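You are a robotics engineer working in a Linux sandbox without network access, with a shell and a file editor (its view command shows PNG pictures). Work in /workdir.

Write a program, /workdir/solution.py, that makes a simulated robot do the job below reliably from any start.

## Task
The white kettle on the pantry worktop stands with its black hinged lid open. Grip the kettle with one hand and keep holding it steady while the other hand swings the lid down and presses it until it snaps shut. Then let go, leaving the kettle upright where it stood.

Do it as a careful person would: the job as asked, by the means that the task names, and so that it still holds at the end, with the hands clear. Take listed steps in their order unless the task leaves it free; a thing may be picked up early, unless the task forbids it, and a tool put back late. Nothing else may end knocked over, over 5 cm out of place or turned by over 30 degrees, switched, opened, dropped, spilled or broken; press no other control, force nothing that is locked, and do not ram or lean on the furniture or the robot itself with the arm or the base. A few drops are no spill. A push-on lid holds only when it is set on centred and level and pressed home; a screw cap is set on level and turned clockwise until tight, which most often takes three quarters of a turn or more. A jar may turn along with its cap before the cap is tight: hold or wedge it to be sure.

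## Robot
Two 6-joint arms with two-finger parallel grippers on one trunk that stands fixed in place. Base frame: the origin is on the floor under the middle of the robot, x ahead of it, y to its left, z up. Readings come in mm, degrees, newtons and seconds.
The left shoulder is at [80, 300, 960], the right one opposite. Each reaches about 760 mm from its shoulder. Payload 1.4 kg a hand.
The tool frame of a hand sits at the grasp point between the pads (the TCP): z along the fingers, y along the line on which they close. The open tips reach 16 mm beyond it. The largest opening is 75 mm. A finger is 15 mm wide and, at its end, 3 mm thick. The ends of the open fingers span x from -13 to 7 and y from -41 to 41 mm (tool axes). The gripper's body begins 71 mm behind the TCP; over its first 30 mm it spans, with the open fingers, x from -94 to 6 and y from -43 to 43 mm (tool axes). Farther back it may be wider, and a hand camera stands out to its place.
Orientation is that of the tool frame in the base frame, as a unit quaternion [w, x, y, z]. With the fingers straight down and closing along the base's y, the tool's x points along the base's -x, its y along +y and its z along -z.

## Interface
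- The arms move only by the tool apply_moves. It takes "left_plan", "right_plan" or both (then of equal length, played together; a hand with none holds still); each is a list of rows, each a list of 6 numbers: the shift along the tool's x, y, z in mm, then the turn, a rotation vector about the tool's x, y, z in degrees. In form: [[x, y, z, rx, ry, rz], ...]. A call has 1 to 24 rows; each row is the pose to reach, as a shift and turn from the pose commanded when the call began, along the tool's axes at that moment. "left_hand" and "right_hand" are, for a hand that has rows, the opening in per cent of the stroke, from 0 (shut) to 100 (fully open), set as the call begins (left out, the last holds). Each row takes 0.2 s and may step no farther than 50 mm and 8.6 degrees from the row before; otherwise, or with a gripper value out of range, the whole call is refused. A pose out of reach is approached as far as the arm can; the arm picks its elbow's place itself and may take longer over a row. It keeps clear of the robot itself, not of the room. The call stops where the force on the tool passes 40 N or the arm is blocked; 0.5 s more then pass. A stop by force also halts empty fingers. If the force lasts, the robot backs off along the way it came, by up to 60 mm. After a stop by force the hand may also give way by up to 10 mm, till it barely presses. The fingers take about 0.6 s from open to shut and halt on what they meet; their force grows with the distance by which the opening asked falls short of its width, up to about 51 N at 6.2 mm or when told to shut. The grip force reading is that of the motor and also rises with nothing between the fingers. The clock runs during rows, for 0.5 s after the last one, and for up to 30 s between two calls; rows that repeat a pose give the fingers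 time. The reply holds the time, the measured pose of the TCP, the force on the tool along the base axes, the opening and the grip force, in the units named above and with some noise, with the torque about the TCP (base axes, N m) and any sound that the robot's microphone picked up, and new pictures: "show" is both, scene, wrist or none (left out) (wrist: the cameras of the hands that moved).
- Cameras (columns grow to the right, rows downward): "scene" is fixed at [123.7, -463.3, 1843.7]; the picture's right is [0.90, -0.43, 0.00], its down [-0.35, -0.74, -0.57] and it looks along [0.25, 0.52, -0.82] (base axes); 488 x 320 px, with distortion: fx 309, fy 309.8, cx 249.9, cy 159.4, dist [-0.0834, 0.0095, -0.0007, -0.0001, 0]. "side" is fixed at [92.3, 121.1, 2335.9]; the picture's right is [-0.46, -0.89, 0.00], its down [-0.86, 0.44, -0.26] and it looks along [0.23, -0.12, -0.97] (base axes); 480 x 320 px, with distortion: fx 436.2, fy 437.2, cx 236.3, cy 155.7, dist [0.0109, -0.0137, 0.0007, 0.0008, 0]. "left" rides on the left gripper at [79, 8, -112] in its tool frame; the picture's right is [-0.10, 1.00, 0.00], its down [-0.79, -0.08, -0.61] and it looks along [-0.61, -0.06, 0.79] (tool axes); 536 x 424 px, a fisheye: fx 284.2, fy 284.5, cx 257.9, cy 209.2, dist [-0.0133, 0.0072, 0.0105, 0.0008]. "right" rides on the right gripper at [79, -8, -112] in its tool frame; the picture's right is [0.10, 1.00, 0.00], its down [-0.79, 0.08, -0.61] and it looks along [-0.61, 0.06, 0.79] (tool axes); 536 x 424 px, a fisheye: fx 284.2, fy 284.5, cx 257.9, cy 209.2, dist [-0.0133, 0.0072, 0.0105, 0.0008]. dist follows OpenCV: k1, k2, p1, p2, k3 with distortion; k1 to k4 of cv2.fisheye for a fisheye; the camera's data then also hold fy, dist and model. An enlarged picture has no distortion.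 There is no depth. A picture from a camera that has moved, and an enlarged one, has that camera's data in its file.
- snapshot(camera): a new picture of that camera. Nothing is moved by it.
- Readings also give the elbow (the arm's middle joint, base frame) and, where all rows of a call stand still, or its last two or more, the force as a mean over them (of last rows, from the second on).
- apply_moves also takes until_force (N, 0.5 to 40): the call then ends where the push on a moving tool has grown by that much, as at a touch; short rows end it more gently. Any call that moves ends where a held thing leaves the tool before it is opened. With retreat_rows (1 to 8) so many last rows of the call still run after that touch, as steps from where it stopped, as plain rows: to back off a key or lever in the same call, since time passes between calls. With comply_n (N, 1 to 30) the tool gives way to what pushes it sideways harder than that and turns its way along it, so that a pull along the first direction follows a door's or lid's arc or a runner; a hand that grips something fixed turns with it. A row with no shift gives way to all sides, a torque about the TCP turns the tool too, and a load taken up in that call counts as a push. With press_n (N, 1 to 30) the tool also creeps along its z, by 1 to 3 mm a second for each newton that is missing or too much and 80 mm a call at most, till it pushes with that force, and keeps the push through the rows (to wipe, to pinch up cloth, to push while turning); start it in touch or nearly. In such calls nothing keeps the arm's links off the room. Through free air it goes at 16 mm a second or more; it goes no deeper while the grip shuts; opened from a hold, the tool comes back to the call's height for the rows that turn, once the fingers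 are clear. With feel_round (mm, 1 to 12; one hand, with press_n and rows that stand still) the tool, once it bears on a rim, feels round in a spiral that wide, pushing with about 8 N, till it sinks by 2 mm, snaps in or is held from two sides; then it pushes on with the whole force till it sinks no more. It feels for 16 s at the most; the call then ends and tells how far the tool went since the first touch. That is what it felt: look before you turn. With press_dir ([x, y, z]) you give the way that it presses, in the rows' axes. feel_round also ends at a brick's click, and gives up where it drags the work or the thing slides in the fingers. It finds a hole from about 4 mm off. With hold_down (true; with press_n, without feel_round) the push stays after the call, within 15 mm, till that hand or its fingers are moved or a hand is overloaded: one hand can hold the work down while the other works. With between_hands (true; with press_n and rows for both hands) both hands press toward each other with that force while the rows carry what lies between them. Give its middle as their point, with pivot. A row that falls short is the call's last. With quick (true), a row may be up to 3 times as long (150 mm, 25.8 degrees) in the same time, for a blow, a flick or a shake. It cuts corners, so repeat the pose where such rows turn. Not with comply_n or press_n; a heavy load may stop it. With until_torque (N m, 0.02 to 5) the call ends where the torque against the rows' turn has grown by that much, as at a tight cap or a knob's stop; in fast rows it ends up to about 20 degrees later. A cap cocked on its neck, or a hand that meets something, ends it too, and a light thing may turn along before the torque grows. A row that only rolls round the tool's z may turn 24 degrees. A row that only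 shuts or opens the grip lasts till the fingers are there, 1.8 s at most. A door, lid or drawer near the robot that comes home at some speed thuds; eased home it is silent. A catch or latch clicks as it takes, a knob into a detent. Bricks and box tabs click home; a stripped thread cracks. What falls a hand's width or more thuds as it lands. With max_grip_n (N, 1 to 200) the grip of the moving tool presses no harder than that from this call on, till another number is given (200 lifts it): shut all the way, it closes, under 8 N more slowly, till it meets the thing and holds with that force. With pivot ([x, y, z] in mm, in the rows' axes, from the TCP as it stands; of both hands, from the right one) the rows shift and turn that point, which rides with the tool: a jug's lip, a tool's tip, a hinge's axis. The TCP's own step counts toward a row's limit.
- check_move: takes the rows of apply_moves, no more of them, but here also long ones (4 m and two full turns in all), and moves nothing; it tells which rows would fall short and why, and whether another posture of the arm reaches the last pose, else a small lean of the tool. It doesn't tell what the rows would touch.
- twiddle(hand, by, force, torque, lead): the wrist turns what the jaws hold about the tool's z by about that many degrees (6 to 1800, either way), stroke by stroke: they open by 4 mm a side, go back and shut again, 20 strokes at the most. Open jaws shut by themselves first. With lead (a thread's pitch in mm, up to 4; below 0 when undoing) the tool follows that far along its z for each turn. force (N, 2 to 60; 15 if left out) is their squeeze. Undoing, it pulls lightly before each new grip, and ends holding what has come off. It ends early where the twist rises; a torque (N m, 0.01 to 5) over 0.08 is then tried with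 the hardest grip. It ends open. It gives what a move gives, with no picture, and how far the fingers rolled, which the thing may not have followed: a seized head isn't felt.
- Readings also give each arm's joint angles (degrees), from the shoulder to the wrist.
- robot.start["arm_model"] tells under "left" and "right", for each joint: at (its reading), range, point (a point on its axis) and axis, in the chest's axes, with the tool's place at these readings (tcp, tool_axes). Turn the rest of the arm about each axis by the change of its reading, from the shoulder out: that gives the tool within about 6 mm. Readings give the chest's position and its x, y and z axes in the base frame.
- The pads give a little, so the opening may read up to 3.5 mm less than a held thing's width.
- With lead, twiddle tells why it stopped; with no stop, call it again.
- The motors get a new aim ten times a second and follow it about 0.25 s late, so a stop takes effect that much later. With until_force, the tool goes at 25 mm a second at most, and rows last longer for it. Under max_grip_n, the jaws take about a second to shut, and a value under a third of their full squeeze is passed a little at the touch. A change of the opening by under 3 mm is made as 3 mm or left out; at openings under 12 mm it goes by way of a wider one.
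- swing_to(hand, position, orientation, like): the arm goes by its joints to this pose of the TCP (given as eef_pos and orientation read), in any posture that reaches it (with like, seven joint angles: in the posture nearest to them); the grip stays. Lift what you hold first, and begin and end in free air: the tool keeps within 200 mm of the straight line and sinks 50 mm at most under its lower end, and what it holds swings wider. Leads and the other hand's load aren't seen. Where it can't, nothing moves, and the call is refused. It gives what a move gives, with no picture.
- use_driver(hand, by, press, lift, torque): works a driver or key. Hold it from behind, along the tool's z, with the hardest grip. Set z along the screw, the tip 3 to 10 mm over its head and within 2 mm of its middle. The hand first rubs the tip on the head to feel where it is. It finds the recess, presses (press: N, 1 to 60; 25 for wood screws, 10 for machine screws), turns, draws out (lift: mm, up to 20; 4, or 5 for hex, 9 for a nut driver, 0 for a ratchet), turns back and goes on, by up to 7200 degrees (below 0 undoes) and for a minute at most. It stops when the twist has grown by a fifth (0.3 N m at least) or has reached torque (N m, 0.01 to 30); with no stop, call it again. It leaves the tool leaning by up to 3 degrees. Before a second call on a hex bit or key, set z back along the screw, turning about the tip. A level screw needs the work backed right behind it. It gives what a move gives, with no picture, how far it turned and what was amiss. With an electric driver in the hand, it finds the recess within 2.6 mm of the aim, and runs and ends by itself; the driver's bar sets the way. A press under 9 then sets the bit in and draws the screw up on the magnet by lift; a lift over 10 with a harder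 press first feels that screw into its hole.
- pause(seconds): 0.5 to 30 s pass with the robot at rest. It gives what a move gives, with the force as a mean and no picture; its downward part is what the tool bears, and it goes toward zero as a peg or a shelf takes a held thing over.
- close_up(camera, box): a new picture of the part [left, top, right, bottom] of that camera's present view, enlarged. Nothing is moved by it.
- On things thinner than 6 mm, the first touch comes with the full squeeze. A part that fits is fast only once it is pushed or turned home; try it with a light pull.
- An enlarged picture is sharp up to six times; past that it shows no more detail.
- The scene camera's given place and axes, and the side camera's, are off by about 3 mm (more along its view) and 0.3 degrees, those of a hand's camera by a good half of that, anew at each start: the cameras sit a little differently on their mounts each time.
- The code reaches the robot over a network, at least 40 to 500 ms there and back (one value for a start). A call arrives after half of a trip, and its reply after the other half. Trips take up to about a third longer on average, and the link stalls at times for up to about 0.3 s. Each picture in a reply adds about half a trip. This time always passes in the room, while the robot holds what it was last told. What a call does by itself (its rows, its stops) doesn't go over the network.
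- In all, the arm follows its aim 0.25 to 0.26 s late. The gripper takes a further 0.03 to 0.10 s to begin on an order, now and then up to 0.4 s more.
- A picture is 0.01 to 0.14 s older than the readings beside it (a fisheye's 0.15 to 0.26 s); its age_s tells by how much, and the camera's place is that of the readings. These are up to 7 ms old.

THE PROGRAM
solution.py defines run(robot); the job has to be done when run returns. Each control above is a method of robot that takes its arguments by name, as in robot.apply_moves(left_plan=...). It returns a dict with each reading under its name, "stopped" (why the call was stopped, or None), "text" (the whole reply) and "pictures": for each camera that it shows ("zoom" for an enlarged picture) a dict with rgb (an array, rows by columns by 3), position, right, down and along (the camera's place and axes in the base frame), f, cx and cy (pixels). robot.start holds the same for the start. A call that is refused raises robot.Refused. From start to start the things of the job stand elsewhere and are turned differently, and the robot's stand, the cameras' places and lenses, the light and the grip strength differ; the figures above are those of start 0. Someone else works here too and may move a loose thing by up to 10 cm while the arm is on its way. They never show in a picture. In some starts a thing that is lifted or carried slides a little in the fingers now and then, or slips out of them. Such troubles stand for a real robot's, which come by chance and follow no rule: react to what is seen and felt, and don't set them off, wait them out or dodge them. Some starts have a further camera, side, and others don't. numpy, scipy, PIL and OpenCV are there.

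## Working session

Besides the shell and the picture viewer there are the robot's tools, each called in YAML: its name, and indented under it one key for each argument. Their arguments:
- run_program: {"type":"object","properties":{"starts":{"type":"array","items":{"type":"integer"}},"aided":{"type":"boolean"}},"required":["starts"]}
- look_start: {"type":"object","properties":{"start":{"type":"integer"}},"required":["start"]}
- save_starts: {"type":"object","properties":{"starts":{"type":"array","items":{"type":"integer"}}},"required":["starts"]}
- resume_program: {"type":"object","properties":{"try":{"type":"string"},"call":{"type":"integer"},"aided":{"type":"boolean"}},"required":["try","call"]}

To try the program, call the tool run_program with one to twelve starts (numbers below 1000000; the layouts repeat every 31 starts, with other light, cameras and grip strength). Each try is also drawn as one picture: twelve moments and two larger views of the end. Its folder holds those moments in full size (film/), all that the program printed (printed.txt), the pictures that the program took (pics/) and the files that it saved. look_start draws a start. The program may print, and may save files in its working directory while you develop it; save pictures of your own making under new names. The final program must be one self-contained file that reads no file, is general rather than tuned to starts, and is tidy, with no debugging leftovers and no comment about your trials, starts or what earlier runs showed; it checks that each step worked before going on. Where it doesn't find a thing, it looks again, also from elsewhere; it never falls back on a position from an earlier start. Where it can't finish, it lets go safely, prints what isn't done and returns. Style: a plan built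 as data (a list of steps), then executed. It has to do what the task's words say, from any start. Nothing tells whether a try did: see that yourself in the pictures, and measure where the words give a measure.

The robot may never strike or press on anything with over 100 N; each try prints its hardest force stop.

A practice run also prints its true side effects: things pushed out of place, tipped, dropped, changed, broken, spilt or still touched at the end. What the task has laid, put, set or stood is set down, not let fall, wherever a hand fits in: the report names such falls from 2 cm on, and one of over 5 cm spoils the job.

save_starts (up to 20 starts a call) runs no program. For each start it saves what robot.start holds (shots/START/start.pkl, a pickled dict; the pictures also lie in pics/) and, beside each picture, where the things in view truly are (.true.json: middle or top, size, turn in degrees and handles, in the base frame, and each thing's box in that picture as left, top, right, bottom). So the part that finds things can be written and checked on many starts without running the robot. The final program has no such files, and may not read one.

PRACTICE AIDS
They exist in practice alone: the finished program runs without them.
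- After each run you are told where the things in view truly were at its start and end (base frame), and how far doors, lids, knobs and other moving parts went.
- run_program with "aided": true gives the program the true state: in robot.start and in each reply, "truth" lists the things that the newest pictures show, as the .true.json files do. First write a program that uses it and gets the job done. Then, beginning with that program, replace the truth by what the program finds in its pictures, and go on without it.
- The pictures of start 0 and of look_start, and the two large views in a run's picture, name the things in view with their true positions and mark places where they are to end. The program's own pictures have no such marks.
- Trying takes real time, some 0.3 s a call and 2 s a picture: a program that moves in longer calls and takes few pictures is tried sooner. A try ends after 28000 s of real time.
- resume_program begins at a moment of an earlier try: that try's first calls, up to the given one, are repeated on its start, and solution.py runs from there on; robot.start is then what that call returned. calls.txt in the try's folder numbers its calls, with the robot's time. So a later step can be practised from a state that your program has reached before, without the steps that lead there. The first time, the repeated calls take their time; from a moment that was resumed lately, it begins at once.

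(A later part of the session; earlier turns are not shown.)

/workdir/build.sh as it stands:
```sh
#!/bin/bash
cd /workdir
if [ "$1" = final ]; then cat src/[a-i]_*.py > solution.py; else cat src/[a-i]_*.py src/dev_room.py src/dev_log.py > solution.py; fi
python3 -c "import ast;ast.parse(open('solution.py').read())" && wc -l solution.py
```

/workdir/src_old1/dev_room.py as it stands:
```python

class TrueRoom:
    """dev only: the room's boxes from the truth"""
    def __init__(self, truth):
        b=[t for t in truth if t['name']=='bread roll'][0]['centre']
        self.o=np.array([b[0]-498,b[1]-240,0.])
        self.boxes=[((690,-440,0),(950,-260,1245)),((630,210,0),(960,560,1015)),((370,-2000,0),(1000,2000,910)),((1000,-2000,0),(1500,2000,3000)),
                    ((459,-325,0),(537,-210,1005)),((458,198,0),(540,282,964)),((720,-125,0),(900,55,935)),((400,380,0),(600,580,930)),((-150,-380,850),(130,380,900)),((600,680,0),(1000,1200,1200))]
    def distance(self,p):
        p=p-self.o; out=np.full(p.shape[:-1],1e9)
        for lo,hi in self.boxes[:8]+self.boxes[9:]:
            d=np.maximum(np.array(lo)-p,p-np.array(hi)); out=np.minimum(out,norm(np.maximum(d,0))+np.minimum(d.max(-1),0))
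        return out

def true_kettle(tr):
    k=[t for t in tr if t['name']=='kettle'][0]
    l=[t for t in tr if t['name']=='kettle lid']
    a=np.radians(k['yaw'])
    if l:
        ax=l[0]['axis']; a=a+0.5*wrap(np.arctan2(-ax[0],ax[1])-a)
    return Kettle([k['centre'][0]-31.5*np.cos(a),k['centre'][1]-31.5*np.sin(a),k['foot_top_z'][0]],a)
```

```bash
cd /workdir && tail -n 2 o0.txt; tail -n 1 o1.txt; grep -c -E "BAD|NONE" o0.txt o1.txt; ./build.sh final; awk 'length>120' solution.py | wc -l; python3 -m pyflakes solution.py 2>&1 | head; python3 - <<'EOF'
import ast,re
s=open('solution.py').read(); t=ast.parse(s)
names=set()
for n in ast.walk(t):
    if isinstance(n,(ast.FunctionDef,ast.ClassDef)): names.add(n.name)
for n in t.body:
    if isinstance(n,ast.Assign):
        for x in ast.walk(n.targets[0]):
            if isinstance(x,ast.Name): names.add(x.id)
print([n for n in names if len(re.findall(r'\b'+n+r'\b',s))<2])
EOF
cp solution.py sol_final2.py; md5sum solution.py; python3 -c "
for l in (17,0,8,21,24,28,6,1,2,12,5,15): print(l+31*14000,end=', ')"
```

```text
55 | 82 d0 y-0 e365/225 t27 | 3 d2 y-2 e266/216 t28
59 | 82 d0 y0 e366/241 t26 | 3 d2 y-1 e290/277 t24
3147 | 82 d0 y-0 e365/250 t28 | 3 d1 y1 e284/259 t31
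o0.txt:0
o1.txt:0
1387 solution.py
0
python3.13: No module named pyflakes
['run']
656e0acffc0aeedd3d220c6aa9dc8eb3  solution.py
434017, 434000, 434008, 434021, 434024, 434028, 434006, 434001, 434002, 434012, 434005, 434015, 
```

run_program:
  starts: [434017,434000,434008,434021,434024,434028,434006,434001,434002,434012,434005,434015]

```text
start 434017: the program ran to its end; ended at 209 s after 72 calls; force stops 0; side effects: none; picture: runs/021_start434017/film.png
truly, at the start (base frame, mm): kettle middle [484.0, 17.0, 1008.0], turned -12.0 degrees; kettle lid middle [505.0, 13.0, 1166.0], turned to 81.9 degrees (shut 0.0, open 82.0); bread roll middle [448.0, 240.0, 933.0]; teaspoon middle [428.0, -430.0, 917.0], turned 10.0 degrees; side plate middle [448.0, 480.0, 920.0], turned 0.0 degrees; sandwich press switch middle [597.0, 240.0, 938.0], turned to -7.0 degrees (shut -7.0, open 7.0); mug middle [448.0, -260.0, 957.0], turned -72.0 degrees; sandwich press plate middle [711.0, 350.0, 1003.0], turned to -0.0 degrees (shut 0.0, open 100.0); mug middle [501.0, 670.0, 957.0], turned 0.0 degrees; kettle switch middle [487.0, -82.0, 932.0], turned to -0.0 degrees (shut 0.0, open 14.0); sandwich press middle [734.0, 350.0, 944.0], turned -90.0 degrees
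truly, at the end (base frame, mm): kettle middle [486.0, 16.0, 1008.0], turned -10.0 degrees; kettle lid middle [458.0, 22.0, 1109.0], turned to -0.0 degrees (shut 0.0, open 82.0); mug middle [448.0, -260.0, 957.0], turned -72.0 degrees; bread roll middle [448.0, 240.0, 933.0]; teaspoon middle [428.0, -430.0, 917.0], turned 10.0 degrees; kettle switch middle [493.0, -83.0, 932.0], turned to 0.0 degrees (shut 0.0, open 14.0); side plate middle [448.0, 480.0, 920.0], turned 0.0 degrees; sandwich press switch middle [597.0, 240.0, 938.0], turned to -7.0 degrees (shut -7.0, open 7.0)
truly, parts that move: kettle lid turns from 0 (shut) to 82 (open) degrees: 81.9 at the start, -0 to 81.9 on the way, -0 at the end; sandwich press switch turns from -7 (shut) to 7 (open) degrees: -7 at the start, -7 to -7 on the way, -7 at the end; sandwich press plate turns from 0 (shut) to 100 (open) degrees: -0 at the start, -0 to -0 on the way, -0 at the end; kettle switch turns from 0 (shut) to 14 (open) degrees: -0 at the start, -0 to -0 on the way, 0 at the end; coffee machine lid turns from 0 (shut) to 100 (open) degrees: -0 at the start, -0 to -0 on the way, -0 at the end; coffee machine switch turns from -7 (shut) to 7 (open) degrees: -7 at the start, -7 to -7 on the way, -7 at the end
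The lid is shut and the hands are clear.

start 434000: the program ran to its end; ended at 193 s after 79 calls; force stops 0; side effects: none; picture: runs/021_start434000/film.png
truly, at the start (base frame, mm): kettle middle [481.0, 19.0, 1008.0], turned 0.0 degrees; kettle lid middle [503.0, 20.0, 1166.0], turned to 81.9 degrees (shut 0.0, open 82.0); bread roll middle [498.0, 290.0, 933.0]; teaspoon middle [478.0, -380.0, 917.0], turned 10.0 degrees; mug middle [498.0, -210.0, 957.0], turned -72.0 degrees; side plate middle [498.0, 530.0, 920.0], turned 0.0 degrees; kettle switch middle [505.0, -78.0, 932.0], turned to -0.0 degrees (shut 0.0, open 14.0); sandwich press switch middle [647.0, 290.0, 938.0], turned to -7.0 degrees (shut -7.0, open 7.0); coffee machine switch middle [693.0, -348.0, 928.0], turned to -7.0 degrees (shut -7.0, open 7.0); pantry unit cupboard door middle [427.0, -128.0, 515.0], turned to 0.0 degrees (shut 0.0, open 94.0); snack cupboard second door middle [407.0, 430.0, 480.0], turned to 0.0 degrees (shut 0.0, open 92.0)
truly, at the end (base frame, mm): kettle middle [483.0, 19.0, 1008.0], turned 1.0 degrees; kettle lid middle [455.0, 18.0, 1109.0], turned to -0.0 degrees (shut 0.0, open 82.0); mug middle [498.0, -210.0, 957.0], turned -72.0 degrees; bread roll middle [498.0, 290.0, 933.0]; teaspoon middle [478.0, -380.0, 917.0], turned 10.0 degrees; kettle switch middle [509.0, -78.0, 932.0], turned to 0.0 degrees (shut 0.0, open 14.0); side plate middle [498.0, 530.0, 920.0], turned 0.0 degrees
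truly, parts that move: kettle lid turns from 0 (shut) to 82 (open) degrees: 81.9 at the start, -0 to 81.9 on the way, -0 at the end; kettle switch turns from 0 (shut) to 14 (open) degrees: -0 at the start, -0 to -0 on the way, 0 at the end; sandwich press switch turns from -7 (shut) to 7 (open) degrees: -7 at the start, -7 to -7 on the way, -7 at the end; coffee machine switch turns from -7 (shut) to 7 (open) degrees: -7 at the start, -7 to -7 on the way, -7 at the end; pantry unit cupboard door turns from 0 (shut) to 94 (open) degrees: 0 at the start, 0 to 0 on the way, 0 at the end; snack cupboard second door turns from 0 (shut) to 92 (open) degrees: 0 at the start, 0 to 0 on the way, 0 at the end; coffee machine lid turns from 0 (shut) to 100 (open) degrees: -0 at the start, -0 to -0 on the way, -0 at the end; sandwich press plate turns from 0 (shut) to 100 (open) degrees: -0 at the start, -0 to -0 on the way, -0 at the end
The lid is shut and the hands are clear.

start 434008: the program ran to its end; ended at 169 s after 65 calls; force stops 0; side effects: none; picture: runs/021_start434008/film.png
truly, at the start (base frame, mm): kettle middle [463.0, -47.0, 1008.0], turned -10.0 degrees; kettle lid middle [484.0, -50.0, 1166.0], turned to 81.9 degrees (shut 0.0, open 82.0); bread roll middle [448.0, 190.0, 933.0]; side plate middle [448.0, 430.0, 920.0], turned 0.0 degrees; teaspoon middle [428.0, -480.0, 917.0], turned 10.0 degrees; mug middle [448.0, -310.0, 957.0], turned -72.0 degrees; sandwich press switch middle [597.0, 190.0, 938.0], turned to -7.0 degrees (shut -7.0, open 7.0); mug middle [501.0, 620.0, 957.0], turned 0.0 degrees; kettle switch middle [469.0, -146.0, 932.0], turned to -0.0 degrees (shut 0.0, open 14.0); sandwich press plate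 middle [711.0, 300.0, 1003.0], turned to -0.0 degrees (shut 0.0, open 100.0); coffee machine switch middle [643.0, -448.0, 928.0], turned to -7.0 degrees (shut -7.0, open 7.0); microwave timer dial middle [548.0, 647.0, 1007.0], turned to -0.0 degrees (shut 0.0, open 300.0); microwave power dial middle [548.0, 647.0, 1104.0], turned to 180.0 degrees (shut 0.0, open 180.0); sandwich press middle [734.0, 300.0, 944.0], turned -90.0 degrees
truly, at the end (base frame, mm): kettle middle [467.0, -47.0, 1008.0], turned -9.0 degrees; kettle lid middle [439.0, -42.0, 1109.0], turned to -0.0 degrees (shut 0.0, open 82.0); mug middle [448.0, -310.0, 957.0], turned -72.0 degrees; bread roll middle [448.0, 190.0, 933.0]; kettle switch middle [476.0, -146.0, 932.0], turned to 0.0 degrees (shut 0.0, open 14.0); side plate middle [448.0, 430.0, 920.0], turned 0.0 degrees; teaspoon middle [428.0, -480.0, 917.0], turned 10.0 degrees; sandwich press switch middle [597.0, 190.0, 938.0], turned to -7.0 degrees (shut -7.0, open 7.0)
truly, parts that move: kettle lid turns from 0 (shut) to 82 (open) degrees: 81.9 at the start, -0 to 81.9 on the way, -0 at the end; sandwich press switch turns from -7 (shut) to 7 (open) degrees: -7 at the start, -7 to -7 on the way, -7 at the end; kettle switch turns from 0 (shut) to 14 (open) degrees: -0 at the start, -0 to -0 on the way, 0 at the end; sandwich press plate turns from 0 (shut) to 100 (open) degrees: -0 at the start, -0 to -0 on the way, -0 at the end; coffee machine switch turns from -7 (shut) to 7 (open) degrees: -7 at the start, -7 to -7 on the way, -7 at the end; microwave timer dial turns from 0 (shut) to 300 (open) degrees: -0 at the start, -0 to -0 on the way, -0 at the end; microwave power dial turns from 0 (shut) to 180 (open) degrees: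 180 at the start, 180 to 180 on the way, 180 at the end; coffee machine lid turns from 0 (shut) to 100 (open) degrees: -0 at the start, -0 to -0 on the way, -0 at the end
The lid is shut and the hands are clear.

start 434021: the program ran to its end; ended at 162 s after 67 calls; force stops 0; side effects: none; picture: runs/021_start434021/film.png
truly, at the start (base frame, mm): kettle middle [547.0, -15.0, 1008.0], turned 54.0 degrees; kettle lid middle [559.0, 3.0, 1166.0], turned to 81.9 degrees (shut 0.0, open 82.0); mug middle [548.0, -260.0, 957.0], turned -72.0 degrees; bread roll middle [548.0, 240.0, 933.0]; teaspoon middle [528.0, -430.0, 917.0], turned 10.0 degrees; side plate middle [548.0, 480.0, 920.0], turned 0.0 degrees; sandwich press switch middle [697.0, 240.0, 938.0], turned to -7.0 degrees (shut -7.0, open 7.0); kettle switch middle [639.0, -53.0, 932.0], turned to -0.0 degrees (shut 0.0, open 14.0); pantry unit cupboard door middle [477.0, -178.0, 515.0], turned to 0.0 degrees (shut 0.0, open 94.0); snack cupboard second door middle [457.0, 380.0, 480.0], turned to 0.0 degrees (shut 0.0, open 92.0); coffee machine switch middle [743.0, -398.0, 928.0], turned to -7.0 degrees (shut -7.0, open 7.0)
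truly, at the end (base frame, mm): kettle middle [547.0, -14.0, 1008.0], turned 52.0 degrees; kettle lid middle [530.0, -35.0, 1109.0], turned to -0.0 degrees (shut 0.0, open 82.0); mug middle [548.0, -260.0, 957.0], turned -72.0 degrees; bread roll middle [548.0, 240.0, 933.0]; teaspoon middle [528.0, -430.0, 917.0], turned 10.0 degrees; side plate middle [548.0, 480.0, 920.0], turned 0.0 degrees
truly, parts that move: kettle lid turns from 0 (shut) to 82 (open) degrees: 81.9 at the start, -0 to 81.9 on the way, -0 at the end; sandwich press switch turns from -7 (shut) to 7 (open) degrees: -7 at the start, -7 to -7 on the way, -7 at the end; kettle switch turns from 0 (shut) to 14 (open) degrees: -0 at the start, -0 to -0 on the way, 0 at the end; pantry unit cupboard door turns from 0 (shut) to 94 (open) degrees: 0 at the start, 0 to 0 on the way, 0 at the end; snack cupboard second door turns from 0 (shut) to 92 (open) degrees: 0 at the start, 0 to 0 on the way, 0 at the end; coffee machine switch turns from -7 (shut) to 7 (open) degrees: -7 at the start, -7 to -7 on the way, -7 at the end; sandwich press plate turns from 0 (shut) to 100 (open) degrees: -0 at the start, -0 to -0 on the way, -0 at the end
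The lid is shut and the hands are clear.

start 434024: the program ran to its end; ended at 193 s after 72 calls; force stops 0; side effects: none; picture: runs/021_start434024/film.png
truly, at the start (base frame, mm): kettle middle [559.0, 47.0, 1008.0], turned 73.0 degrees; kettle lid middle [565.0, 68.0, 1166.0], turned to 81.9 degrees (shut 0.0, open 82.0); bread roll middle [498.0, 290.0, 933.0]; teaspoon middle [478.0, -380.0, 917.0], turned 10.0 degrees; mug middle [498.0, -210.0, 957.0], turned -72.0 degrees; side plate middle [498.0, 530.0, 920.0], turned 0.0 degrees; sandwich press switch middle [647.0, 290.0, 938.0], turned to -7.0 degrees (shut -7.0, open 7.0); coffee machine switch middle [693.0, -348.0, 928.0], turned to -7.0 degrees (shut -7.0, open 7.0); pantry unit cupboard door middle [427.0, -128.0, 515.0], turned to 0.0 degrees (shut 0.0, open 94.0); kettle switch middle [659.0, 41.0, 932.0], turned to -0.0 degrees (shut 0.0, open 14.0); snack cupboard second door middle [407.0, 430.0, 480.0], turned to 0.0 degrees (shut 0.0, open 92.0)
truly, at the end (base frame, mm): kettle middle [561.0, 48.0, 1008.0], turned 72.0 degrees; kettle lid middle [551.0, 21.0, 1109.0], turned to -0.0 degrees (shut 0.0, open 82.0); mug middle [498.0, -210.0, 957.0], turned -72.0 degrees; bread roll middle [498.0, 290.0, 933.0]; teaspoon middle [478.0, -380.0, 917.0], turned 10.0 degrees; side plate middle [498.0, 530.0, 920.0], turned 0.0 degrees
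truly, parts that move: kettle lid turns from 0 (shut) to 82 (open) degrees: 81.9 at the start, -0 to 81.9 on the way, -0 at the end; sandwich press switch turns from -7 (shut) to 7 (open) degrees: -7 at the start, -7 to -7 on the way, -7 at the end; coffee machine switch turns from -7 (shut) to 7 (open) degrees: -7 at the start, -7 to -7 on the way, -7 at the end; pantry unit cupboard door turns from 0 (shut) to 94 (open) degrees: 0 at the start, 0 to 0 on the way, 0 at the end; kettle switch turns from 0 (shut) to 14 (open) degrees: -0 at the start, -0 to -0 on the way, 0 at the end; snack cupboard second door turns from 0 (shut) to 92 (open) degrees: 0 at the start, 0 to 0 on the way, 0 at the end; sandwich press plate turns from 0 (shut) to 100 (open) degrees: -0 at the start, -0 to -0 on the way, -0 at the end; coffee machine lid turns from 0 (shut) to 100 (open) degrees: -0 at the start, -0 to -0 on the way, -0 at the end
The lid is shut and the hands are clear.

start 434028: the program ran to its end; ended at 203 s after 76 calls; force stops 0; side effects: none; picture: runs/021_start434028/film.png
truly, at the start (base frame, mm): kettle middle [586.0, -20.0, 1008.0], turned 25.0 degrees; kettle lid middle [605.0, -10.0, 1166.0], turned to 81.9 degrees (shut 0.0, open 82.0); bread roll middle [598.0, 240.0, 933.0]; mug middle [598.0, -260.0, 957.0], turned -72.0 degrees; teaspoon middle [578.0, -430.0, 917.0], turned 10.0 degrees; side plate middle [598.0, 480.0, 920.0], turned 0.0 degrees; kettle switch middle [648.0, -97.0, 932.0], turned to -0.0 degrees (shut 0.0, open 14.0); coffee machine switch middle [793.0, -398.0, 928.0], turned to -7.0 degrees (shut -7.0, open 7.0); pantry unit cupboard door middle [527.0, -178.0, 515.0], turned to 0.0 degrees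 (shut 0.0, open 94.0); snack cupboard second door middle [507.0, 380.0, 480.0], turned to 0.0 degrees (shut 0.0, open 92.0); mug middle [651.0, 670.0, 957.0], turned 0.0 degrees
truly, at the end (base frame, mm): kettle middle [585.0, -20.0, 1008.0], turned 25.0 degrees; kettle lid middle [560.0, -31.0, 1109.0], turned to -0.0 degrees (shut 0.0, open 82.0); mug middle [598.0, -260.0, 957.0], turned -72.0 degrees; bread roll middle [598.0, 240.0, 933.0]
truly, parts that move: kettle lid turns from 0 (shut) to 82 (open) degrees: 81.9 at the start, -0 to 81.9 on the way, -0 at the end; kettle switch turns from 0 (shut) to 14 (open) degrees: -0 at the start, -0 to -0 on the way, 0 at the end; coffee machine switch turns from -7 (shut) to 7 (open) degrees: -7 at the start, -7 to -7 on the way, -7 at the end; pantry unit cupboard door turns from 0 (shut) to 94 (open) degrees: 0 at the start, 0 to 0 on the way, 0 at the end; snack cupboard second door turns from 0 (shut) to 92 (open) degrees: 0 at the start, 0 to 0 on the way, 0 at the end; sandwich press switch turns from -7 (shut) to 7 (open) degrees: -7 at the start, -7 to -7 on the way, -7 at the end; sandwich press plate turns from 0 (shut) to 100 (open) degrees: -0 at the start, -0 to -0 on the way, -0 at the end; coffee machine lid turns from 0 (shut) to 100 (open) degrees: -0 at the start, -0 to -0 on the way, -0 at the end
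The lid is shut and the hands are clear.

start 434006: the program ran to its end; ended at 187 s after 73 calls; force stops 0; side effects: none; picture: runs/021_start434006/film.png
truly, at the start (base frame, mm): kettle middle [562.0, 3.0, 1008.0], turned -69.0 degrees; kettle lid middle [570.0, -18.0, 1166.0], turned to 81.9 degrees (shut 0.0, open 82.0); mug middle [498.0, -260.0, 957.0], turned -72.0 degrees; bread roll middle [498.0, 240.0, 933.0]; teaspoon middle [478.0, -430.0, 917.0], turned 10.0 degrees; side plate middle [498.0, 480.0, 920.0], turned 0.0 degrees; kettle switch middle [480.0, -54.0, 932.0], turned to -0.0 degrees (shut 0.0, open 14.0); sandwich press switch middle [647.0, 240.0, 938.0], turned to -7.0 degrees (shut -7.0, open 7.0); coffee machine switch middle [693.0, -398.0, 928.0], turned to -7.0 degrees (shut -7.0, open 7.0); pantry unit cupboard door middle [427.0, -178.0, 515.0], turned to 0.0 degrees (shut 0.0, open 94.0); snack cupboard second door middle [407.0, 380.0, 480.0], turned to 0.0 degrees (shut 0.0, open 92.0); mug middle [551.0, 670.0, 957.0], turned 0.0 degrees
truly, at the end (base frame, mm): kettle middle [564.0, 2.0, 1008.0], turned -68.0 degrees; kettle lid middle [554.0, 28.0, 1109.0], turned to -0.0 degrees (shut 0.0, open 82.0); mug middle [498.0, -260.0, 957.0], turned -72.0 degrees; bread roll middle [498.0, 240.0, 933.0]; kettle switch middle [483.0, -56.0, 932.0], turned to 0.0 degrees (shut 0.0, open 14.0); teaspoon middle [478.0, -430.0, 917.0], turned 10.0 degrees; side plate middle [498.0, 480.0, 920.0], turned 0.0 degrees; sandwich press switch middle [647.0, 240.0, 938.0], turned to -7.0 degrees (shut -7.0, open 7.0)
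truly, parts that move: kettle lid turns from 0 (shut) to 82 (open) degrees: 81.9 at the start, -0 to 81.9 on the way, -0 at the end; kettle switch turns from 0 (shut) to 14 (open) degrees: -0 at the start, -0 to -0 on the way, 0 at the end; sandwich press switch turns from -7 (shut) to 7 (open) degrees: -7 at the start, -7 to -7 on the way, -7 at the end; coffee machine switch turns from -7 (shut) to 7 (open) degrees: -7 at the start, -7 to -7 on the way, -7 at the end; pantry unit cupboard door turns from 0 (shut) to 94 (open) degrees: 0 at the start, 0 to 0 on the way, 0 at the end; snack cupboard second door turns from 0 (shut) to 92 (open) degrees: 0 at the start, 0 to 0 on the way, 0 at the end; coffee machine lid turns from 0 (shut) to 100 (open) degrees: -0 at the start, -0 to -0 on the way, -0 at the end; sandwich press plate turns from 0 (shut) to 100 (open) degrees: -0 at the start, -0 to -0 on the way, -0 at the end
The lid is shut and the hands are clear.

start 434001: the program ran to its end; ended at 182 s after 67 calls; force stops 0; side effects: none; picture: runs/021_start434001/film.png
truly, at the start (base frame, mm): kettle middle [572.0, -4.0, 1008.0], turned -86.0 degrees; kettle lid middle [574.0, -26.0, 1166.0], turned to 81.9 degrees (shut 0.0, open 82.0); mug middle [498.0, -260.0, 957.0], turned -72.0 degrees; bread roll middle [498.0, 240.0, 933.0]; teaspoon middle [478.0, -430.0, 917.0], turned 10.0 degrees; side plate middle [498.0, 480.0, 920.0], turned 0.0 degrees; kettle switch middle [477.0, -34.0, 932.0], turned to -0.0 degrees (shut 0.0, open 14.0); sandwich press switch middle [647.0, 240.0, 938.0], turned to -7.0 degrees (shut -7.0, open 7.0); coffee machine switch middle [693.0, -398.0, 928.0], turned to -7.0 degrees (shut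 -7.0, open 7.0); pantry unit cupboard door middle [427.0, -178.0, 515.0], turned to 0.0 degrees (shut 0.0, open 94.0); snack cupboard second door middle [407.0, 380.0, 480.0], turned to 0.0 degrees (shut 0.0, open 92.0); mug middle [551.0, 670.0, 957.0], turned 0.0 degrees
truly, at the end (base frame, mm): kettle middle [572.0, -5.0, 1008.0], turned -86.0 degrees; kettle lid middle [571.0, 23.0, 1109.0], turned to -0.0 degrees (shut 0.0, open 82.0); mug middle [498.0, -260.0, 957.0], turned -72.0 degrees; bread roll middle [498.0, 240.0, 933.0]; kettle switch middle [478.0, -36.0, 932.0], turned to 0.0 degrees (shut 0.0, open 14.0); teaspoon middle [478.0, -430.0, 917.0], turned 10.0 degrees; side plate middle [498.0, 480.0, 920.0], turned 0.0 degrees
truly, parts that move: kettle lid turns from 0 (shut) to 82 (open) degrees: 81.9 at the start, -0 to 81.9 on the way, -0 at the end; kettle switch turns from 0 (shut) to 14 (open) degrees: -0 at the start, -0 to -0 on the way, 0 at the end; sandwich press switch turns from -7 (shut) to 7 (open) degrees: -7 at the start, -7 to -7 on the way, -7 at the end; coffee machine switch turns from -7 (shut) to 7 (open) degrees: -7 at the start, -7 to -7 on the way, -7 at the end; pantry unit cupboard door turns from 0 (shut) to 94 (open) degrees: 0 at the start, 0 to 0 on the way, 0 at the end; snack cupboard second door turns from 0 (shut) to 92 (open) degrees: 0 at the start, 0 to 0 on the way, 0 at the end; coffee machine lid turns from 0 (shut) to 100 (open) degrees: -0 at the start, -0 to -0 on the way, -0 at the end; sandwich press plate turns from 0 (shut) to 100 (open) degrees: -0 at the start, -0 to -0 on the way, -0 at the end
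The lid is shut and the hands are clear.

start 434002: the program ran to its end; ended at 193 s after 74 calls; force stops 0; side effects: none; picture: runs/021_start434002/film.png
truly, at the start (base frame, mm): kettle middle [546.0, -8.0, 1008.0], turned -79.0 degrees; kettle lid middle [550.0, -29.0, 1166.0], turned to 81.9 degrees (shut 0.0, open 82.0); bread roll middle [448.0, 290.0, 933.0]; teaspoon middle [428.0, -380.0, 917.0], turned 10.0 degrees; side plate middle [448.0, 530.0, 920.0], turned 0.0 degrees; sandwich press switch middle [597.0, 290.0, 938.0], turned to -7.0 degrees (shut -7.0, open 7.0); mug middle [448.0, -210.0, 957.0], turned -72.0 degrees; kettle switch middle [455.0, -49.0, 932.0], turned to -0.0 degrees (shut 0.0, open 14.0); sandwich press plate middle [711.0, 400.0, 1003.0], turned to -0.0 degrees (shut 0.0, open 100.0); coffee machine switch middle [643.0, -348.0, 928.0], turned to -7.0 degrees (shut -7.0, open 7.0); sandwich press middle [734.0, 400.0, 944.0], turned -90.0 degrees
truly, at the end (base frame, mm): kettle middle [546.0, -8.0, 1008.0], turned -79.0 degrees; kettle lid middle [541.0, 19.0, 1109.0], turned to -0.0 degrees (shut 0.0, open 82.0); mug middle [448.0, -210.0, 957.0], turned -72.0 degrees; bread roll middle [448.0, 290.0, 933.0]; teaspoon middle [428.0, -380.0, 917.0], turned 10.0 degrees; kettle switch middle [456.0, -51.0, 932.0], turned to 0.0 degrees (shut 0.0, open 14.0); sandwich press switch middle [597.0, 290.0, 938.0], turned to -7.0 degrees (shut -7.0, open 7.0); side plate middle [448.0, 530.0, 920.0], turned 0.0 degrees
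truly, parts that move: kettle lid turns from 0 (shut) to 82 (open) degrees: 81.9 at the start, -0 to 81.9 on the way, -0 at the end; sandwich press switch turns from -7 (shut) to 7 (open) degrees: -7 at the start, -7 to -7 on the way, -7 at the end; kettle switch turns from 0 (shut) to 14 (open) degrees: -0 at the start, -0 to -0 on the way, 0 at the end; sandwich press plate turns from 0 (shut) to 100 (open) degrees: -0 at the start, -0 to -0 on the way, -0 at the end; coffee machine switch turns from -7 (shut) to 7 (open) degrees: -7 at the start, -7 to -7 on the way, -7 at the end; coffee machine lid turns from 0 (shut) to 100 (open) degrees: -0 at the start, -0 to -0 on the way, -0 at the end
The lid is shut and the hands are clear.

start 434012: the program ran to its end; ended at 173 s after 67 calls; force stops 0; side effects: none; picture: runs/021_start434012/film.png
truly, at the start (base frame, mm): kettle middle [471.0, 20.0, 1008.0], turned -94.0 degrees; kettle lid middle [470.0, -2.0, 1166.0], turned to 81.9 degrees (shut 0.0, open 82.0); bread roll middle [498.0, 240.0, 933.0]; mug middle [498.0, -260.0, 957.0], turned -72.0 degrees; teaspoon middle [478.0, -430.0, 917.0], turned 10.0 degrees; side plate middle [498.0, 480.0, 920.0], turned 0.0 degrees; kettle switch middle [373.0, 2.0, 932.0], turned to -0.0 degrees (shut 0.0, open 14.0); sandwich press switch middle [647.0, 240.0, 938.0], turned to -7.0 degrees (shut -7.0, open 7.0); pantry unit cupboard door middle [427.0, -178.0, 515.0], turned to 0.0 degrees (shut 0.0, open 94.0); snack cupboard second door middle [407.0, 380.0, 480.0], turned to 0.0 degrees (shut 0.0, open 92.0); mug middle [551.0, 670.0, 957.0], turned 0.0 degrees
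truly, at the end (base frame, mm): kettle middle [471.0, 19.0, 1008.0], turned -93.0 degrees; kettle lid middle [473.0, 47.0, 1109.0], turned to -0.0 degrees (shut 0.0, open 82.0); bread roll middle [498.0, 240.0, 933.0]; mug middle [498.0, -260.0, 957.0], turned -72.0 degrees; kettle switch middle [373.0, 1.0, 932.0], turned to 0.0 degrees (shut 0.0, open 14.0); teaspoon middle [478.0, -430.0, 917.0], turned 10.0 degrees; side plate middle [498.0, 480.0, 920.0], turned 0.0 degrees; sandwich press switch middle [647.0, 240.0, 938.0], turned to -7.0 degrees (shut -7.0, open 7.0)
truly, parts that move: kettle lid turns from 0 (shut) to 82 (open) degrees: 81.9 at the start, -0 to 81.9 on the way, -0 at the end; kettle switch turns from 0 (shut) to 14 (open) degrees: -0 at the start, -0 to -0 on the way, 0 at the end; sandwich press switch turns from -7 (shut) to 7 (open) degrees: -7 at the start, -7 to -7 on the way, -7 at the end; pantry unit cupboard door turns from 0 (shut) to 94 (open) degrees: 0 at the start, 0 to 0 on the way, 0 at the end; snack cupboard second door turns from 0 (shut) to 92 (open) degrees: 0 at the start, 0 to 0 on the way, 0 at the end; coffee machine switch turns from -7 (shut) to 7 (open) degrees: -7 at the start, -7 to -7 on the way, -7 at the end; sandwich press plate turns from 0 (shut) to 100 (open) degrees: -0 at the start, -0 to -0 on the way, -0 at the end
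The lid is shut and the hands are clear.

start 434005: the program ran to its end; ended at 154 s after 64 calls; force stops 0; side effects: none; picture: runs/021_start434005/film.png
truly, at the start (base frame, mm): kettle middle [536.0, 65.0, 1008.0], turned -153.0 degrees; kettle lid middle [517.0, 55.0, 1166.0], turned to 81.9 degrees (shut 0.0, open 82.0); kettle switch middle [471.0, 140.0, 932.0], turned to -0.0 degrees (shut 0.0, open 14.0); bread roll middle [548.0, 290.0, 933.0]; teaspoon middle [528.0, -380.0, 917.0], turned 10.0 degrees; mug middle [548.0, -210.0, 957.0], turned -72.0 degrees; side plate middle [548.0, 530.0, 920.0], turned 0.0 degrees; sandwich press switch middle [697.0, 290.0, 938.0], turned to -7.0 degrees (shut -7.0, open 7.0); coffee machine switch middle [743.0, -348.0, 928.0], turned to -7.0 degrees (shut -7.0, open 7.0); pantry unit cupboard door middle [477.0, -128.0, 515.0], turned to 0.0 degrees (shut 0.0, open 94.0)
truly, at the end (base frame, mm): kettle middle [536.0, 65.0, 1008.0], turned -153.0 degrees; kettle lid middle [561.0, 77.0, 1109.0], turned to -0.0 degrees (shut 0.0, open 82.0); kettle switch middle [471.0, 140.0, 932.0], turned to 0.0 degrees (shut 0.0, open 14.0); mug middle [548.0, -210.0, 957.0], turned -72.0 degrees; bread roll middle [548.0, 290.0, 933.0]; teaspoon middle [528.0, -380.0, 917.0], turned 10.0 degrees
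truly, parts that move: kettle lid turns from 0 (shut) to 82 (open) degrees: 81.9 at the start, -0 to 81.9 on the way, -0 at the end; kettle switch turns from 0 (shut) to 14 (open) degrees: -0 at the start, -0 to -0 on the way, 0 at the end; sandwich press switch turns from -7 (shut) to 7 (open) degrees: -7 at the start, -7 to -7 on the way, -7 at the end; coffee machine switch turns from -7 (shut) to 7 (open) degrees: -7 at the start, -7 to -7 on the way, -7 at the end; pantry unit cupboard door turns from 0 (shut) to 94 (open) degrees: 0 at the start, 0 to 0 on the way, 0 at the end; sandwich press plate turns from 0 (shut) to 100 (open) degrees: -0 at the start, -0 to -0 on the way, -0 at the end
The lid is shut and the hands are clear.

start 434015: the program ran to its end; ended at 171 s after 62 calls; force stops 0; side effects: none; picture: runs/021_start434015/film.png
truly, at the start (base frame, mm): kettle middle [504.0, 8.0, 1008.0], turned 90.0 degrees; kettle lid middle [503.0, 30.0, 1166.0], turned to 81.9 degrees (shut 0.0, open 82.0); mug middle [498.0, -260.0, 957.0], turned -72.0 degrees; bread roll middle [498.0, 240.0, 933.0]; teaspoon middle [478.0, -430.0, 917.0], turned 10.0 degrees; side plate middle [498.0, 480.0, 920.0], turned 0.0 degrees; sandwich press switch middle [647.0, 240.0, 938.0], turned to -7.0 degrees (shut -7.0, open 7.0); coffee machine switch middle [693.0, -398.0, 928.0], turned to -7.0 degrees (shut -7.0, open 7.0); kettle switch middle [601.0, 32.0, 932.0], turned to -0.0 degrees (shut 0.0, open 14.0); pantry unit cupboard door middle [427.0, -178.0, 515.0], turned to 0.0 degrees (shut 0.0, open 94.0); snack cupboard second door middle [407.0, 380.0, 480.0], turned to 0.0 degrees (shut 0.0, open 92.0); mug middle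 [551.0, 670.0, 957.0], turned 0.0 degrees
truly, at the end (base frame, mm): kettle middle [505.0, 9.0, 1008.0], turned 89.0 degrees; kettle lid middle [504.0, -19.0, 1109.0], turned to -0.0 degrees (shut 0.0, open 82.0); mug middle [498.0, -260.0, 957.0], turned -72.0 degrees; bread roll middle [498.0, 240.0, 933.0]; teaspoon middle [478.0, -430.0, 917.0], turned 10.0 degrees; side plate middle [498.0, 480.0, 920.0], turned 0.0 degrees
truly, parts that move: kettle lid turns from 0 (shut) to 82 (open) degrees: 81.9 at the start, -0 to 81.9 on the way, -0 at the end; sandwich press switch turns from -7 (shut) to 7 (open) degrees: -7 at the start, -7 to -7 on the way, -7 at the end; coffee machine switch turns from -7 (shut) to 7 (open) degrees: -7 at the start, -7 to -7 on the way, -7 at the end; kettle switch turns from 0 (shut) to 14 (open) degrees: -0 at the start, -0 to -0 on the way, 0 at the end; pantry unit cupboard door turns from 0 (shut) to 94 (open) degrees: 0 at the start, 0 to 0 on the way, 0 at the end; snack cupboard second door turns from 0 (shut) to 92 (open) degrees: 0 at the start, 0 to 0 on the way, 0 at the end; sandwich press plate turns from 0 (shut) to 100 (open) degrees: -0 at the start, -0 to -0 on the way, -0 at the end
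The lid is shut and the hands are clear.
```

View /workdir/runs/021_start434017/film.png

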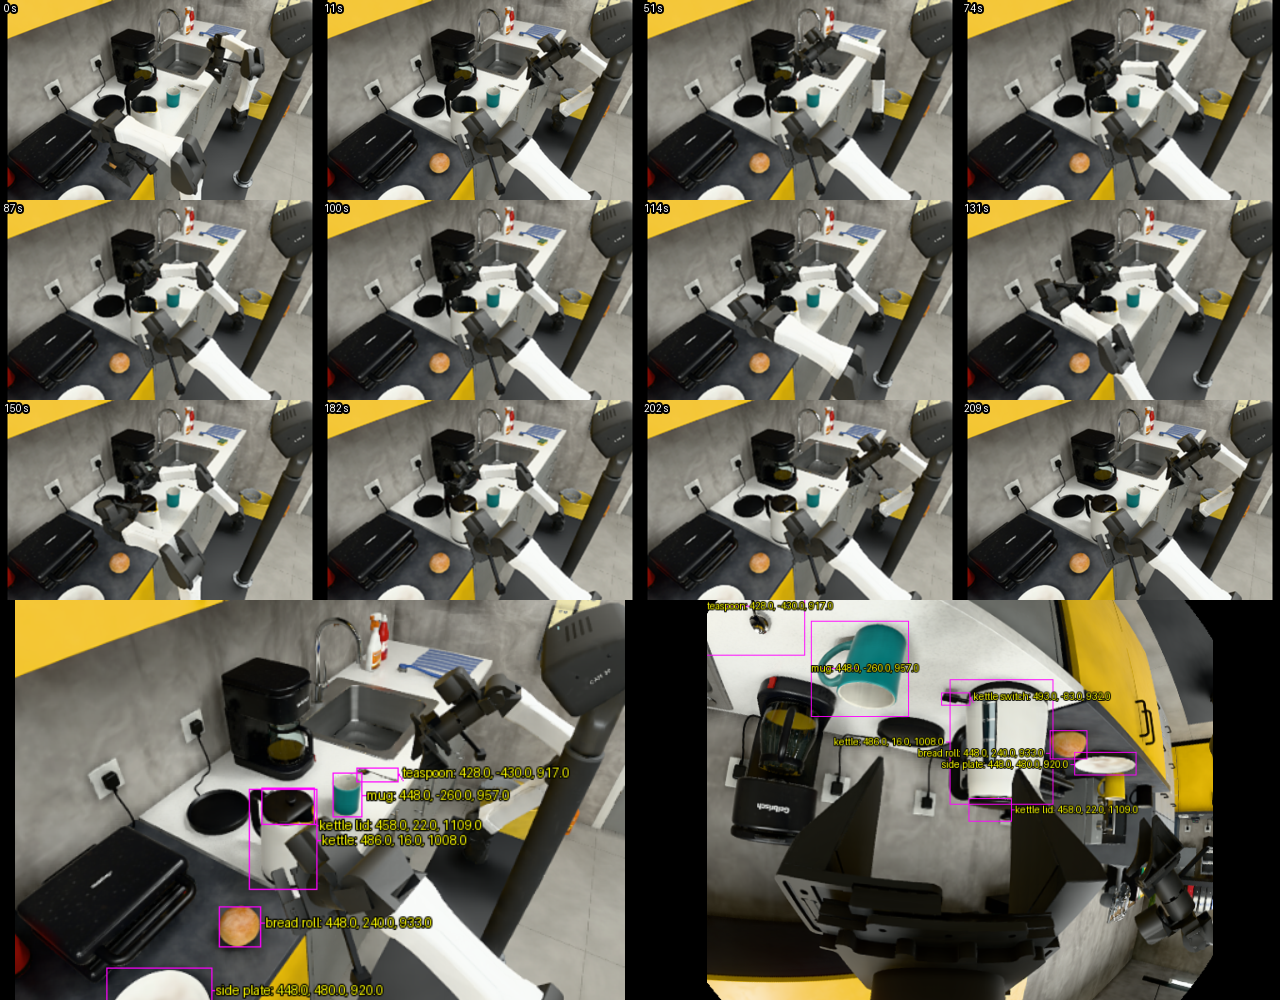

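```bash
cd /workdir; md5sum solution.py sol_final2.py
```

```text
656e0acffc0aeedd3d220c6aa9dc8eb3  solution.py
656e0acffc0aeedd3d220c6aa9dc8eb3  sol_final2.py
```

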